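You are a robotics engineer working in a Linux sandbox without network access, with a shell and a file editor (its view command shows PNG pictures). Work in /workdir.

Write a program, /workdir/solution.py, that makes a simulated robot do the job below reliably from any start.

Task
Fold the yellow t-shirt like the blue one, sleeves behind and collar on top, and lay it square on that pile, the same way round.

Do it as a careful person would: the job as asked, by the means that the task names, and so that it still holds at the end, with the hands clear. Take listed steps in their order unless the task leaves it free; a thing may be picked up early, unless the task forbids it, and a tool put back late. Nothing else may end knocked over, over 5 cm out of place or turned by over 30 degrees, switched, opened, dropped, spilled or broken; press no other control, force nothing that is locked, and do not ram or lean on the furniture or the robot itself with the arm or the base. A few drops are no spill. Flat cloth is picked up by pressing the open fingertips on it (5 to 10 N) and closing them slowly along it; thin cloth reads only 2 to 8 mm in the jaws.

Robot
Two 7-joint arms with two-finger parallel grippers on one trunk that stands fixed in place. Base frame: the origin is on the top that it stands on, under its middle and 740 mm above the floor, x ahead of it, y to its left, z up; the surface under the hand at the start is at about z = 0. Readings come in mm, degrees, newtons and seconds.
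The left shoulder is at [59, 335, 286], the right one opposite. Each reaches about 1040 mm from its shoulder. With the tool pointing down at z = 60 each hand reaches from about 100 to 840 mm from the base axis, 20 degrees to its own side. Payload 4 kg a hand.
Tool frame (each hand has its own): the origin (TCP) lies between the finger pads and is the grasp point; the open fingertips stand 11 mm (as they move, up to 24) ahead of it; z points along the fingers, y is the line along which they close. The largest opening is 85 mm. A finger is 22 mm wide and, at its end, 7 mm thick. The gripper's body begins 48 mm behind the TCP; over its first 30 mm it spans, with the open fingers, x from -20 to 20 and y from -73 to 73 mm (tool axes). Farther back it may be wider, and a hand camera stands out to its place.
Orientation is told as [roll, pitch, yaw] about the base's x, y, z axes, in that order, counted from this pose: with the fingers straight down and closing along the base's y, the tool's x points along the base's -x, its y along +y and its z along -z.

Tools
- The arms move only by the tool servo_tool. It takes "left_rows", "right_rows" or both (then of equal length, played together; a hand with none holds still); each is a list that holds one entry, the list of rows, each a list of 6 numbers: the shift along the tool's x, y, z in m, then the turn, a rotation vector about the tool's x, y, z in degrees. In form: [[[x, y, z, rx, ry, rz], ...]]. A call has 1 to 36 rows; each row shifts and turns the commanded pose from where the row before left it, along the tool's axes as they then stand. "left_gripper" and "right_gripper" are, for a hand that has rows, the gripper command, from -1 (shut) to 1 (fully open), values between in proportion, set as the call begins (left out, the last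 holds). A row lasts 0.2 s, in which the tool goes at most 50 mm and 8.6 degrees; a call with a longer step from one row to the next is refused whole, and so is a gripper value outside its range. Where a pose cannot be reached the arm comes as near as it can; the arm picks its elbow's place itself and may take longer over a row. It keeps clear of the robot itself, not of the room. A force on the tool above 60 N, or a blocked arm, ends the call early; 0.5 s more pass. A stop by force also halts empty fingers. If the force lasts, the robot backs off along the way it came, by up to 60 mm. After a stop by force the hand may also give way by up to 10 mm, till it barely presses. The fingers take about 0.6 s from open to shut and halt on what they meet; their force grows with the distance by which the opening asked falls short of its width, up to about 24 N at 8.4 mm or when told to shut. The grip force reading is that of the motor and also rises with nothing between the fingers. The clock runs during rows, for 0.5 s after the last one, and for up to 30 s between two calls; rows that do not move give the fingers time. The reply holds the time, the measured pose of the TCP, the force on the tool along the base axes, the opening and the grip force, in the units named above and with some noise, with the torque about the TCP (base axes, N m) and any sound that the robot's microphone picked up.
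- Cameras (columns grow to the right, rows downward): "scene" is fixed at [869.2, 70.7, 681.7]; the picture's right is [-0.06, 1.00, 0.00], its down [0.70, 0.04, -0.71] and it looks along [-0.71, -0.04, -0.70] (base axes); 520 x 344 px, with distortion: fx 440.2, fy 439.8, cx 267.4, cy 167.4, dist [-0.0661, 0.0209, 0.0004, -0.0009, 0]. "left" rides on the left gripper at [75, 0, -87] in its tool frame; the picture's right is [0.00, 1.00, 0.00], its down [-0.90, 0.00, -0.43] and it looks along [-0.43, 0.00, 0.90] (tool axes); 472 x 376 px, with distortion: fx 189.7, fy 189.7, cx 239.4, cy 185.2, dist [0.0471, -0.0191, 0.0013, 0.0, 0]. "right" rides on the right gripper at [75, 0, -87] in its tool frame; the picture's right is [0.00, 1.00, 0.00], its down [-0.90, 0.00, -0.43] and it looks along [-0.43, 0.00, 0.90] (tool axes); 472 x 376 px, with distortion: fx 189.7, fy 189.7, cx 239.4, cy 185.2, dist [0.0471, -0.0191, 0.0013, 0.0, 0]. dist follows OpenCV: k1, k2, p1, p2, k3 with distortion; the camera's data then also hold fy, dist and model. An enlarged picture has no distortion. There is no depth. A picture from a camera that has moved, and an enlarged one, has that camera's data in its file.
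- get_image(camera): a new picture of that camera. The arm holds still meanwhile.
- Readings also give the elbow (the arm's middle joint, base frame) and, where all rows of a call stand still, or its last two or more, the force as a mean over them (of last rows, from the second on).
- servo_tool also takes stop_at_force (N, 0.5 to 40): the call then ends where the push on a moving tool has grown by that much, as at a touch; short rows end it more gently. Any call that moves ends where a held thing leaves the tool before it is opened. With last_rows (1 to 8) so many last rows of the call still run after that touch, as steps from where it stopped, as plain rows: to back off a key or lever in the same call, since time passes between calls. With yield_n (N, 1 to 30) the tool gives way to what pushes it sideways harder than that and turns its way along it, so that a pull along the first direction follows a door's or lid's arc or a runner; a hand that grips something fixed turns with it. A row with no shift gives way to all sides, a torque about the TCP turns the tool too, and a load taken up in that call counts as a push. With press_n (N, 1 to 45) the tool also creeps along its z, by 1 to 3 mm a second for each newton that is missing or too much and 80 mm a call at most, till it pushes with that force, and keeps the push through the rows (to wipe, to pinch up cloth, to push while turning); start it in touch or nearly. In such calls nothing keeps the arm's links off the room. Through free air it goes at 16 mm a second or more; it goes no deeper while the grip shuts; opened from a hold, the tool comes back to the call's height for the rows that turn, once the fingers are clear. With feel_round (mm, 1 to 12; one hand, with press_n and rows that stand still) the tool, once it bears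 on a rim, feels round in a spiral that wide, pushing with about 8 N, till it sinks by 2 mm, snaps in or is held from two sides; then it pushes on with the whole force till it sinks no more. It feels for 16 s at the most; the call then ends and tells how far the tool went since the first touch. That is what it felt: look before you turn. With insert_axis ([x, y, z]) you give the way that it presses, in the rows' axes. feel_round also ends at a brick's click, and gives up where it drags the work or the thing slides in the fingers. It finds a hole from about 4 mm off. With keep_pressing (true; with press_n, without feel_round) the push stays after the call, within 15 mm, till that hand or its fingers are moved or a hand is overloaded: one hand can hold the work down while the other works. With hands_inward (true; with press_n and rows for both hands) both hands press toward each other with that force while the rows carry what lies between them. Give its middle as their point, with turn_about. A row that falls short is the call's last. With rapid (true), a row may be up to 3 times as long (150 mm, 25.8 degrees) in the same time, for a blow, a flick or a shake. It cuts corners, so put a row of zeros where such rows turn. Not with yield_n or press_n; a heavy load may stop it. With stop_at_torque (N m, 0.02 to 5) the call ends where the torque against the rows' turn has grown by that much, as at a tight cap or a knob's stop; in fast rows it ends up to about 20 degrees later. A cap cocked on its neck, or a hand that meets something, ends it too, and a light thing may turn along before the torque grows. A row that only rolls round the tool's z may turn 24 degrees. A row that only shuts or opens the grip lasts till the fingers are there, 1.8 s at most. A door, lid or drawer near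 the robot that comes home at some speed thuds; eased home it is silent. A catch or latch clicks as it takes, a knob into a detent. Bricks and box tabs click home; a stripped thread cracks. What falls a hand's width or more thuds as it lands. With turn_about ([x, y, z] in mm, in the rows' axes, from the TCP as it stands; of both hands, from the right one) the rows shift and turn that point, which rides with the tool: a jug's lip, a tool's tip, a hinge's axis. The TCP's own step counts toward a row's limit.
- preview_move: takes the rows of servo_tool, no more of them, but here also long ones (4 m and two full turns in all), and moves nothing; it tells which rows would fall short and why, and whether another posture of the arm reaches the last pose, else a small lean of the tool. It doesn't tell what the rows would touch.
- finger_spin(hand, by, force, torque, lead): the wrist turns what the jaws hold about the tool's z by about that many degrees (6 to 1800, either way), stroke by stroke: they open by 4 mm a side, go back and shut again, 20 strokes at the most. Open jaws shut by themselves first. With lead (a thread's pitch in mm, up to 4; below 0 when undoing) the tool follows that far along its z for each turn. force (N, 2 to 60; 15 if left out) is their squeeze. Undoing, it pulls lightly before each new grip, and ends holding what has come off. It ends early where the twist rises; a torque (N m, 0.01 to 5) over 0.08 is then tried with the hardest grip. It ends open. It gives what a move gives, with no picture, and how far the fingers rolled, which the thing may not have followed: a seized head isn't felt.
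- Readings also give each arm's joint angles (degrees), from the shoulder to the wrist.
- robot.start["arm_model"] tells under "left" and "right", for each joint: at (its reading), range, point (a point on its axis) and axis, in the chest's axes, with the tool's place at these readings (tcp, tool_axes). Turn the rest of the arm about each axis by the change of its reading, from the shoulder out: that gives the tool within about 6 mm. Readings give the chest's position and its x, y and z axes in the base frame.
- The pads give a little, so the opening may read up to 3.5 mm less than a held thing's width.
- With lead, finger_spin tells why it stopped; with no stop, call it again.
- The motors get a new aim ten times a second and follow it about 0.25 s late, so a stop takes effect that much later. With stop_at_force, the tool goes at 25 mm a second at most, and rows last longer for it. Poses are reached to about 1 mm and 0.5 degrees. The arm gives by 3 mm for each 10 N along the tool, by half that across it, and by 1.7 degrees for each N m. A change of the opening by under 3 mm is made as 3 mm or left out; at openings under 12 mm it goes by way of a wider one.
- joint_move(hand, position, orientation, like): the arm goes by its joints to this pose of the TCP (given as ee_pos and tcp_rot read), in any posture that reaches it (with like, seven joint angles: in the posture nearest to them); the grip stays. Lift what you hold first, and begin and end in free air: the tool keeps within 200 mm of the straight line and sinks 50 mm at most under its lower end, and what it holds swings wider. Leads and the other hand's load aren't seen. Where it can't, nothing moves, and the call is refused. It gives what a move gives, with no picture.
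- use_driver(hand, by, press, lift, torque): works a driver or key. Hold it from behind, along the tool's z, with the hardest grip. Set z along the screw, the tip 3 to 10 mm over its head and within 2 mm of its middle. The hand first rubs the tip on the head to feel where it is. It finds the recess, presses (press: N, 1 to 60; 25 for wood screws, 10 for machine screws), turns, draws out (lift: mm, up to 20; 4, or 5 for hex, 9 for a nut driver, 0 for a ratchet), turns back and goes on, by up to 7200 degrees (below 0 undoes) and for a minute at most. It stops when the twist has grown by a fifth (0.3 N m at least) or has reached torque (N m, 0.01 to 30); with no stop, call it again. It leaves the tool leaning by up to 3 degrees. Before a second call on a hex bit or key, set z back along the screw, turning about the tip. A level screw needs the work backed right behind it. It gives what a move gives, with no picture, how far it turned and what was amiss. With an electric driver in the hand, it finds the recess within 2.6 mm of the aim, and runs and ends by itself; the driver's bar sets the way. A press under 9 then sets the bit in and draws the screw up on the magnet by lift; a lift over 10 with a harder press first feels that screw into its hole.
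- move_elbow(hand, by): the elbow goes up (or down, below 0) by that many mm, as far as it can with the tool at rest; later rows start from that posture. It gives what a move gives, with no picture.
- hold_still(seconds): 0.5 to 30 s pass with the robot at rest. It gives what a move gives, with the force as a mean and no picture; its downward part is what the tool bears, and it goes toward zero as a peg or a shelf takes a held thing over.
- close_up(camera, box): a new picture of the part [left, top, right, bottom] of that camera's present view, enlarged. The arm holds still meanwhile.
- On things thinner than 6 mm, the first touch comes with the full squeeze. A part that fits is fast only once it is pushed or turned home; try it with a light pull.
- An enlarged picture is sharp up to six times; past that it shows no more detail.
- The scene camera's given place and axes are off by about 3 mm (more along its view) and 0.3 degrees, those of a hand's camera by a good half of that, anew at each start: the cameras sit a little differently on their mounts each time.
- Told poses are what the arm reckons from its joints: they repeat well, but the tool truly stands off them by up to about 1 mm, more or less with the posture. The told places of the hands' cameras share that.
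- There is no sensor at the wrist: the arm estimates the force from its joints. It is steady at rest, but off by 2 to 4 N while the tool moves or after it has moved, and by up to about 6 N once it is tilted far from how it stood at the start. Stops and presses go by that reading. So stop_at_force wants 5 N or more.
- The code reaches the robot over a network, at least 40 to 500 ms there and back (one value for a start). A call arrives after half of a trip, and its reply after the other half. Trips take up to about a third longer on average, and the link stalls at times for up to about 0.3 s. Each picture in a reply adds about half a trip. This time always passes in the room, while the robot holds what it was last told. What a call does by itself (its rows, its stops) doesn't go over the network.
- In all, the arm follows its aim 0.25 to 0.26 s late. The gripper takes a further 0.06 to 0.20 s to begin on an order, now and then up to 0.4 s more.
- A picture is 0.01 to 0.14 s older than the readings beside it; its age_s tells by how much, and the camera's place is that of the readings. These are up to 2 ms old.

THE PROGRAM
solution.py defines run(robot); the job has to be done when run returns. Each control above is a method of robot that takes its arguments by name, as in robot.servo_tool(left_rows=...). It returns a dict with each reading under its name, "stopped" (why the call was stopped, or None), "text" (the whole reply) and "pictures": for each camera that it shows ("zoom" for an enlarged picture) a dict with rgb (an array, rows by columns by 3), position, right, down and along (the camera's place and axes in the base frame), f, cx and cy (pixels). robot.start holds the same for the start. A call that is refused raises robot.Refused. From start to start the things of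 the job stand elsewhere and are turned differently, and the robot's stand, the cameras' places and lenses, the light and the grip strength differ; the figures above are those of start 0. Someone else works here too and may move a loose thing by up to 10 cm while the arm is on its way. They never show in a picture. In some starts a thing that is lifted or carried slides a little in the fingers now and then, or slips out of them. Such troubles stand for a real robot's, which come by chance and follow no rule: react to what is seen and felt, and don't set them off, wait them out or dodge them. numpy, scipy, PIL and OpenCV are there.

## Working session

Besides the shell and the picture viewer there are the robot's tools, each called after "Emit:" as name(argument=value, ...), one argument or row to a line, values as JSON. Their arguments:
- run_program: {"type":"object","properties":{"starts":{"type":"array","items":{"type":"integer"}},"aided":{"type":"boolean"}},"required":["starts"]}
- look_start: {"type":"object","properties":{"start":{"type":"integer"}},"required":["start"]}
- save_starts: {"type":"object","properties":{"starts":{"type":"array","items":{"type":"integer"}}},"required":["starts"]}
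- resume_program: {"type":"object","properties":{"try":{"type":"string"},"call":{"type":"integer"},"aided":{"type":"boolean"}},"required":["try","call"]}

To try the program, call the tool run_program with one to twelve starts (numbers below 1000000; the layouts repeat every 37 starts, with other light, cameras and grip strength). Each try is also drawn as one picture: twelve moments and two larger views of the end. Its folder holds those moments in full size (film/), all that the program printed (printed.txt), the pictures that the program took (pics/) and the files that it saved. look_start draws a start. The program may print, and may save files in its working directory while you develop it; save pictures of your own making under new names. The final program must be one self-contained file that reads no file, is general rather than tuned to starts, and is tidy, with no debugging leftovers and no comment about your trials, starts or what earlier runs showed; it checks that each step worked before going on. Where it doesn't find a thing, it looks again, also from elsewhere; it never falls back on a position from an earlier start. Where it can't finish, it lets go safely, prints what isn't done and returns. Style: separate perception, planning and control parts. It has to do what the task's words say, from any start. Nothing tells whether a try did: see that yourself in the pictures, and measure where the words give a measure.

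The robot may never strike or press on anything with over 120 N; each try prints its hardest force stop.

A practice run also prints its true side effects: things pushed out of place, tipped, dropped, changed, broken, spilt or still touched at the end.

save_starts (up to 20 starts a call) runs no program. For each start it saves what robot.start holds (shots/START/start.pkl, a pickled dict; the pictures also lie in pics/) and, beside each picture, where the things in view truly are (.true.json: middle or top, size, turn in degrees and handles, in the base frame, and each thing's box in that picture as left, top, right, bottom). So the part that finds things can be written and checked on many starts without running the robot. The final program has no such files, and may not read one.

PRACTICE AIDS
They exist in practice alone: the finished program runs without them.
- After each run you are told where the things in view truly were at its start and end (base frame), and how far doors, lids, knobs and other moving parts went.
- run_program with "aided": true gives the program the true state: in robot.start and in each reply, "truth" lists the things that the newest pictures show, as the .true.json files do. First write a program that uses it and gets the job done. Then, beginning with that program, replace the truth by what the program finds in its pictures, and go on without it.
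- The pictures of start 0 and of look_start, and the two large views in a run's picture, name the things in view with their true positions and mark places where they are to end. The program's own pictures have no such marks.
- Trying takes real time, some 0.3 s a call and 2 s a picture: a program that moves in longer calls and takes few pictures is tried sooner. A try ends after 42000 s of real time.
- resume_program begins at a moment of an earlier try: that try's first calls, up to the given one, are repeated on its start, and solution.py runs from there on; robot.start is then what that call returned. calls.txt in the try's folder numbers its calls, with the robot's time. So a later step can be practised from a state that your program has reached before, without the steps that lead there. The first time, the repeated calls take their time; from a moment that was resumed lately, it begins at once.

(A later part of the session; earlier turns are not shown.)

View /workdir/tmp/ends_056.png

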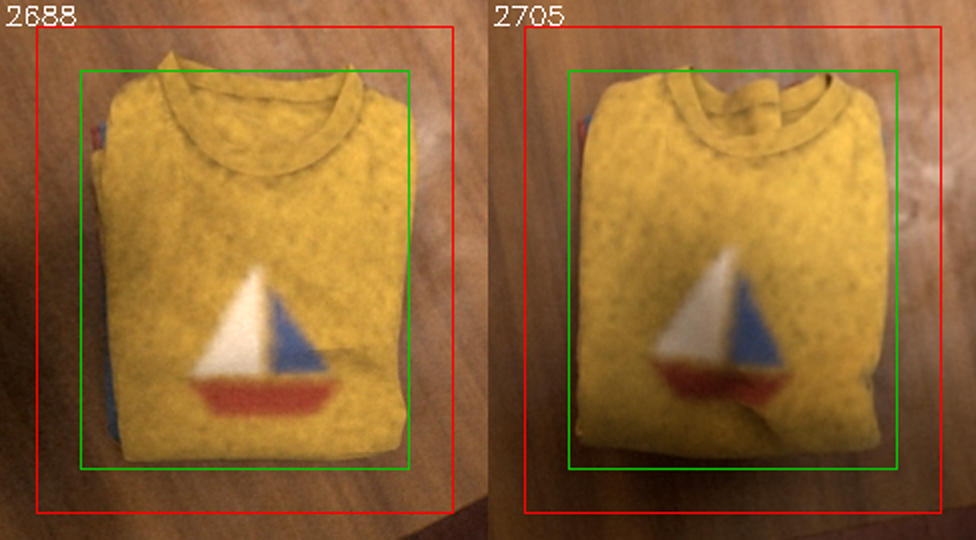

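View /workdir/runs/056_start2705/film.png

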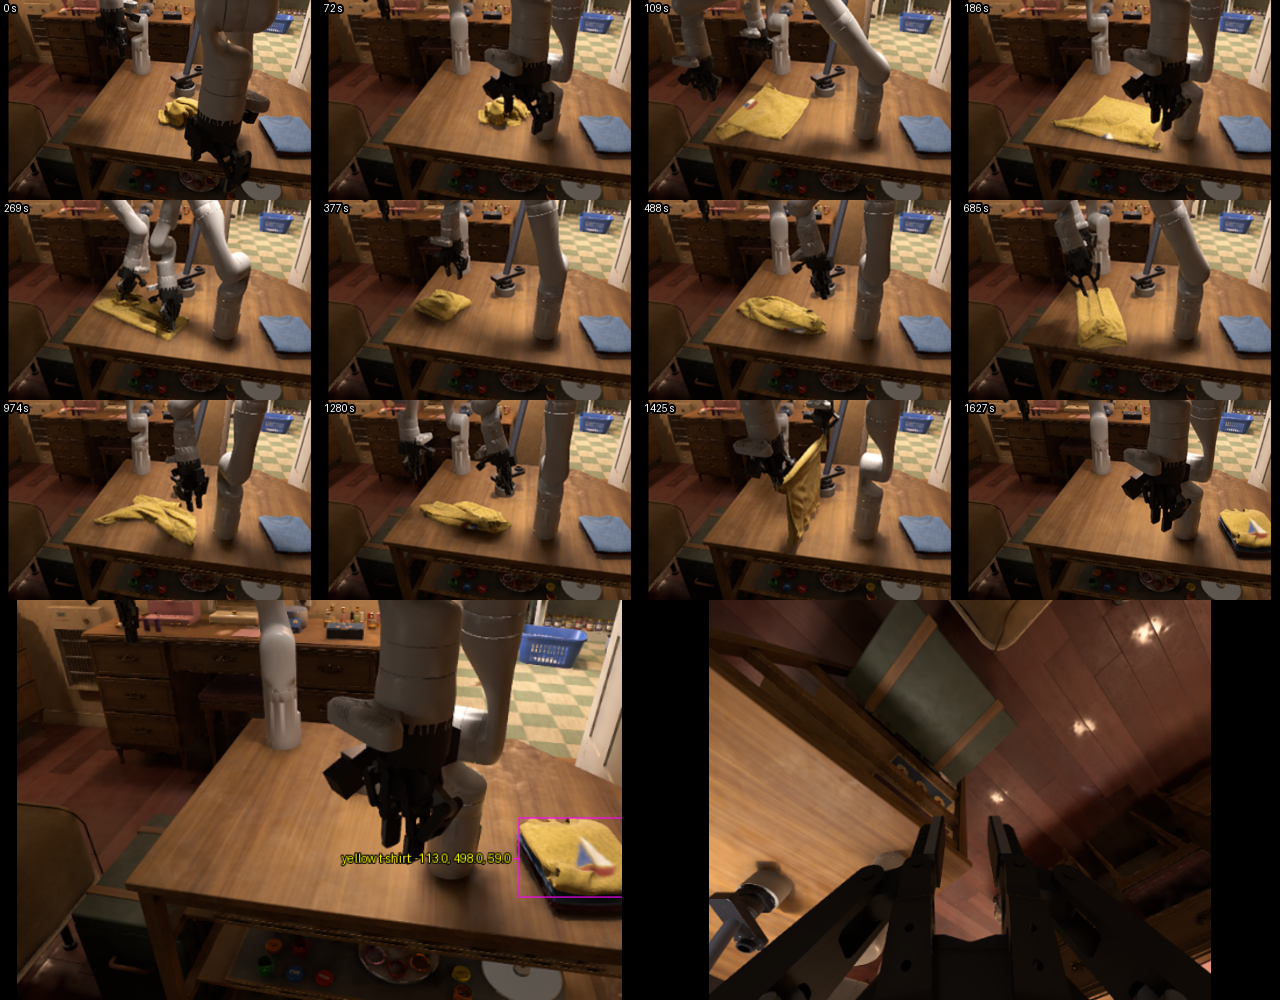

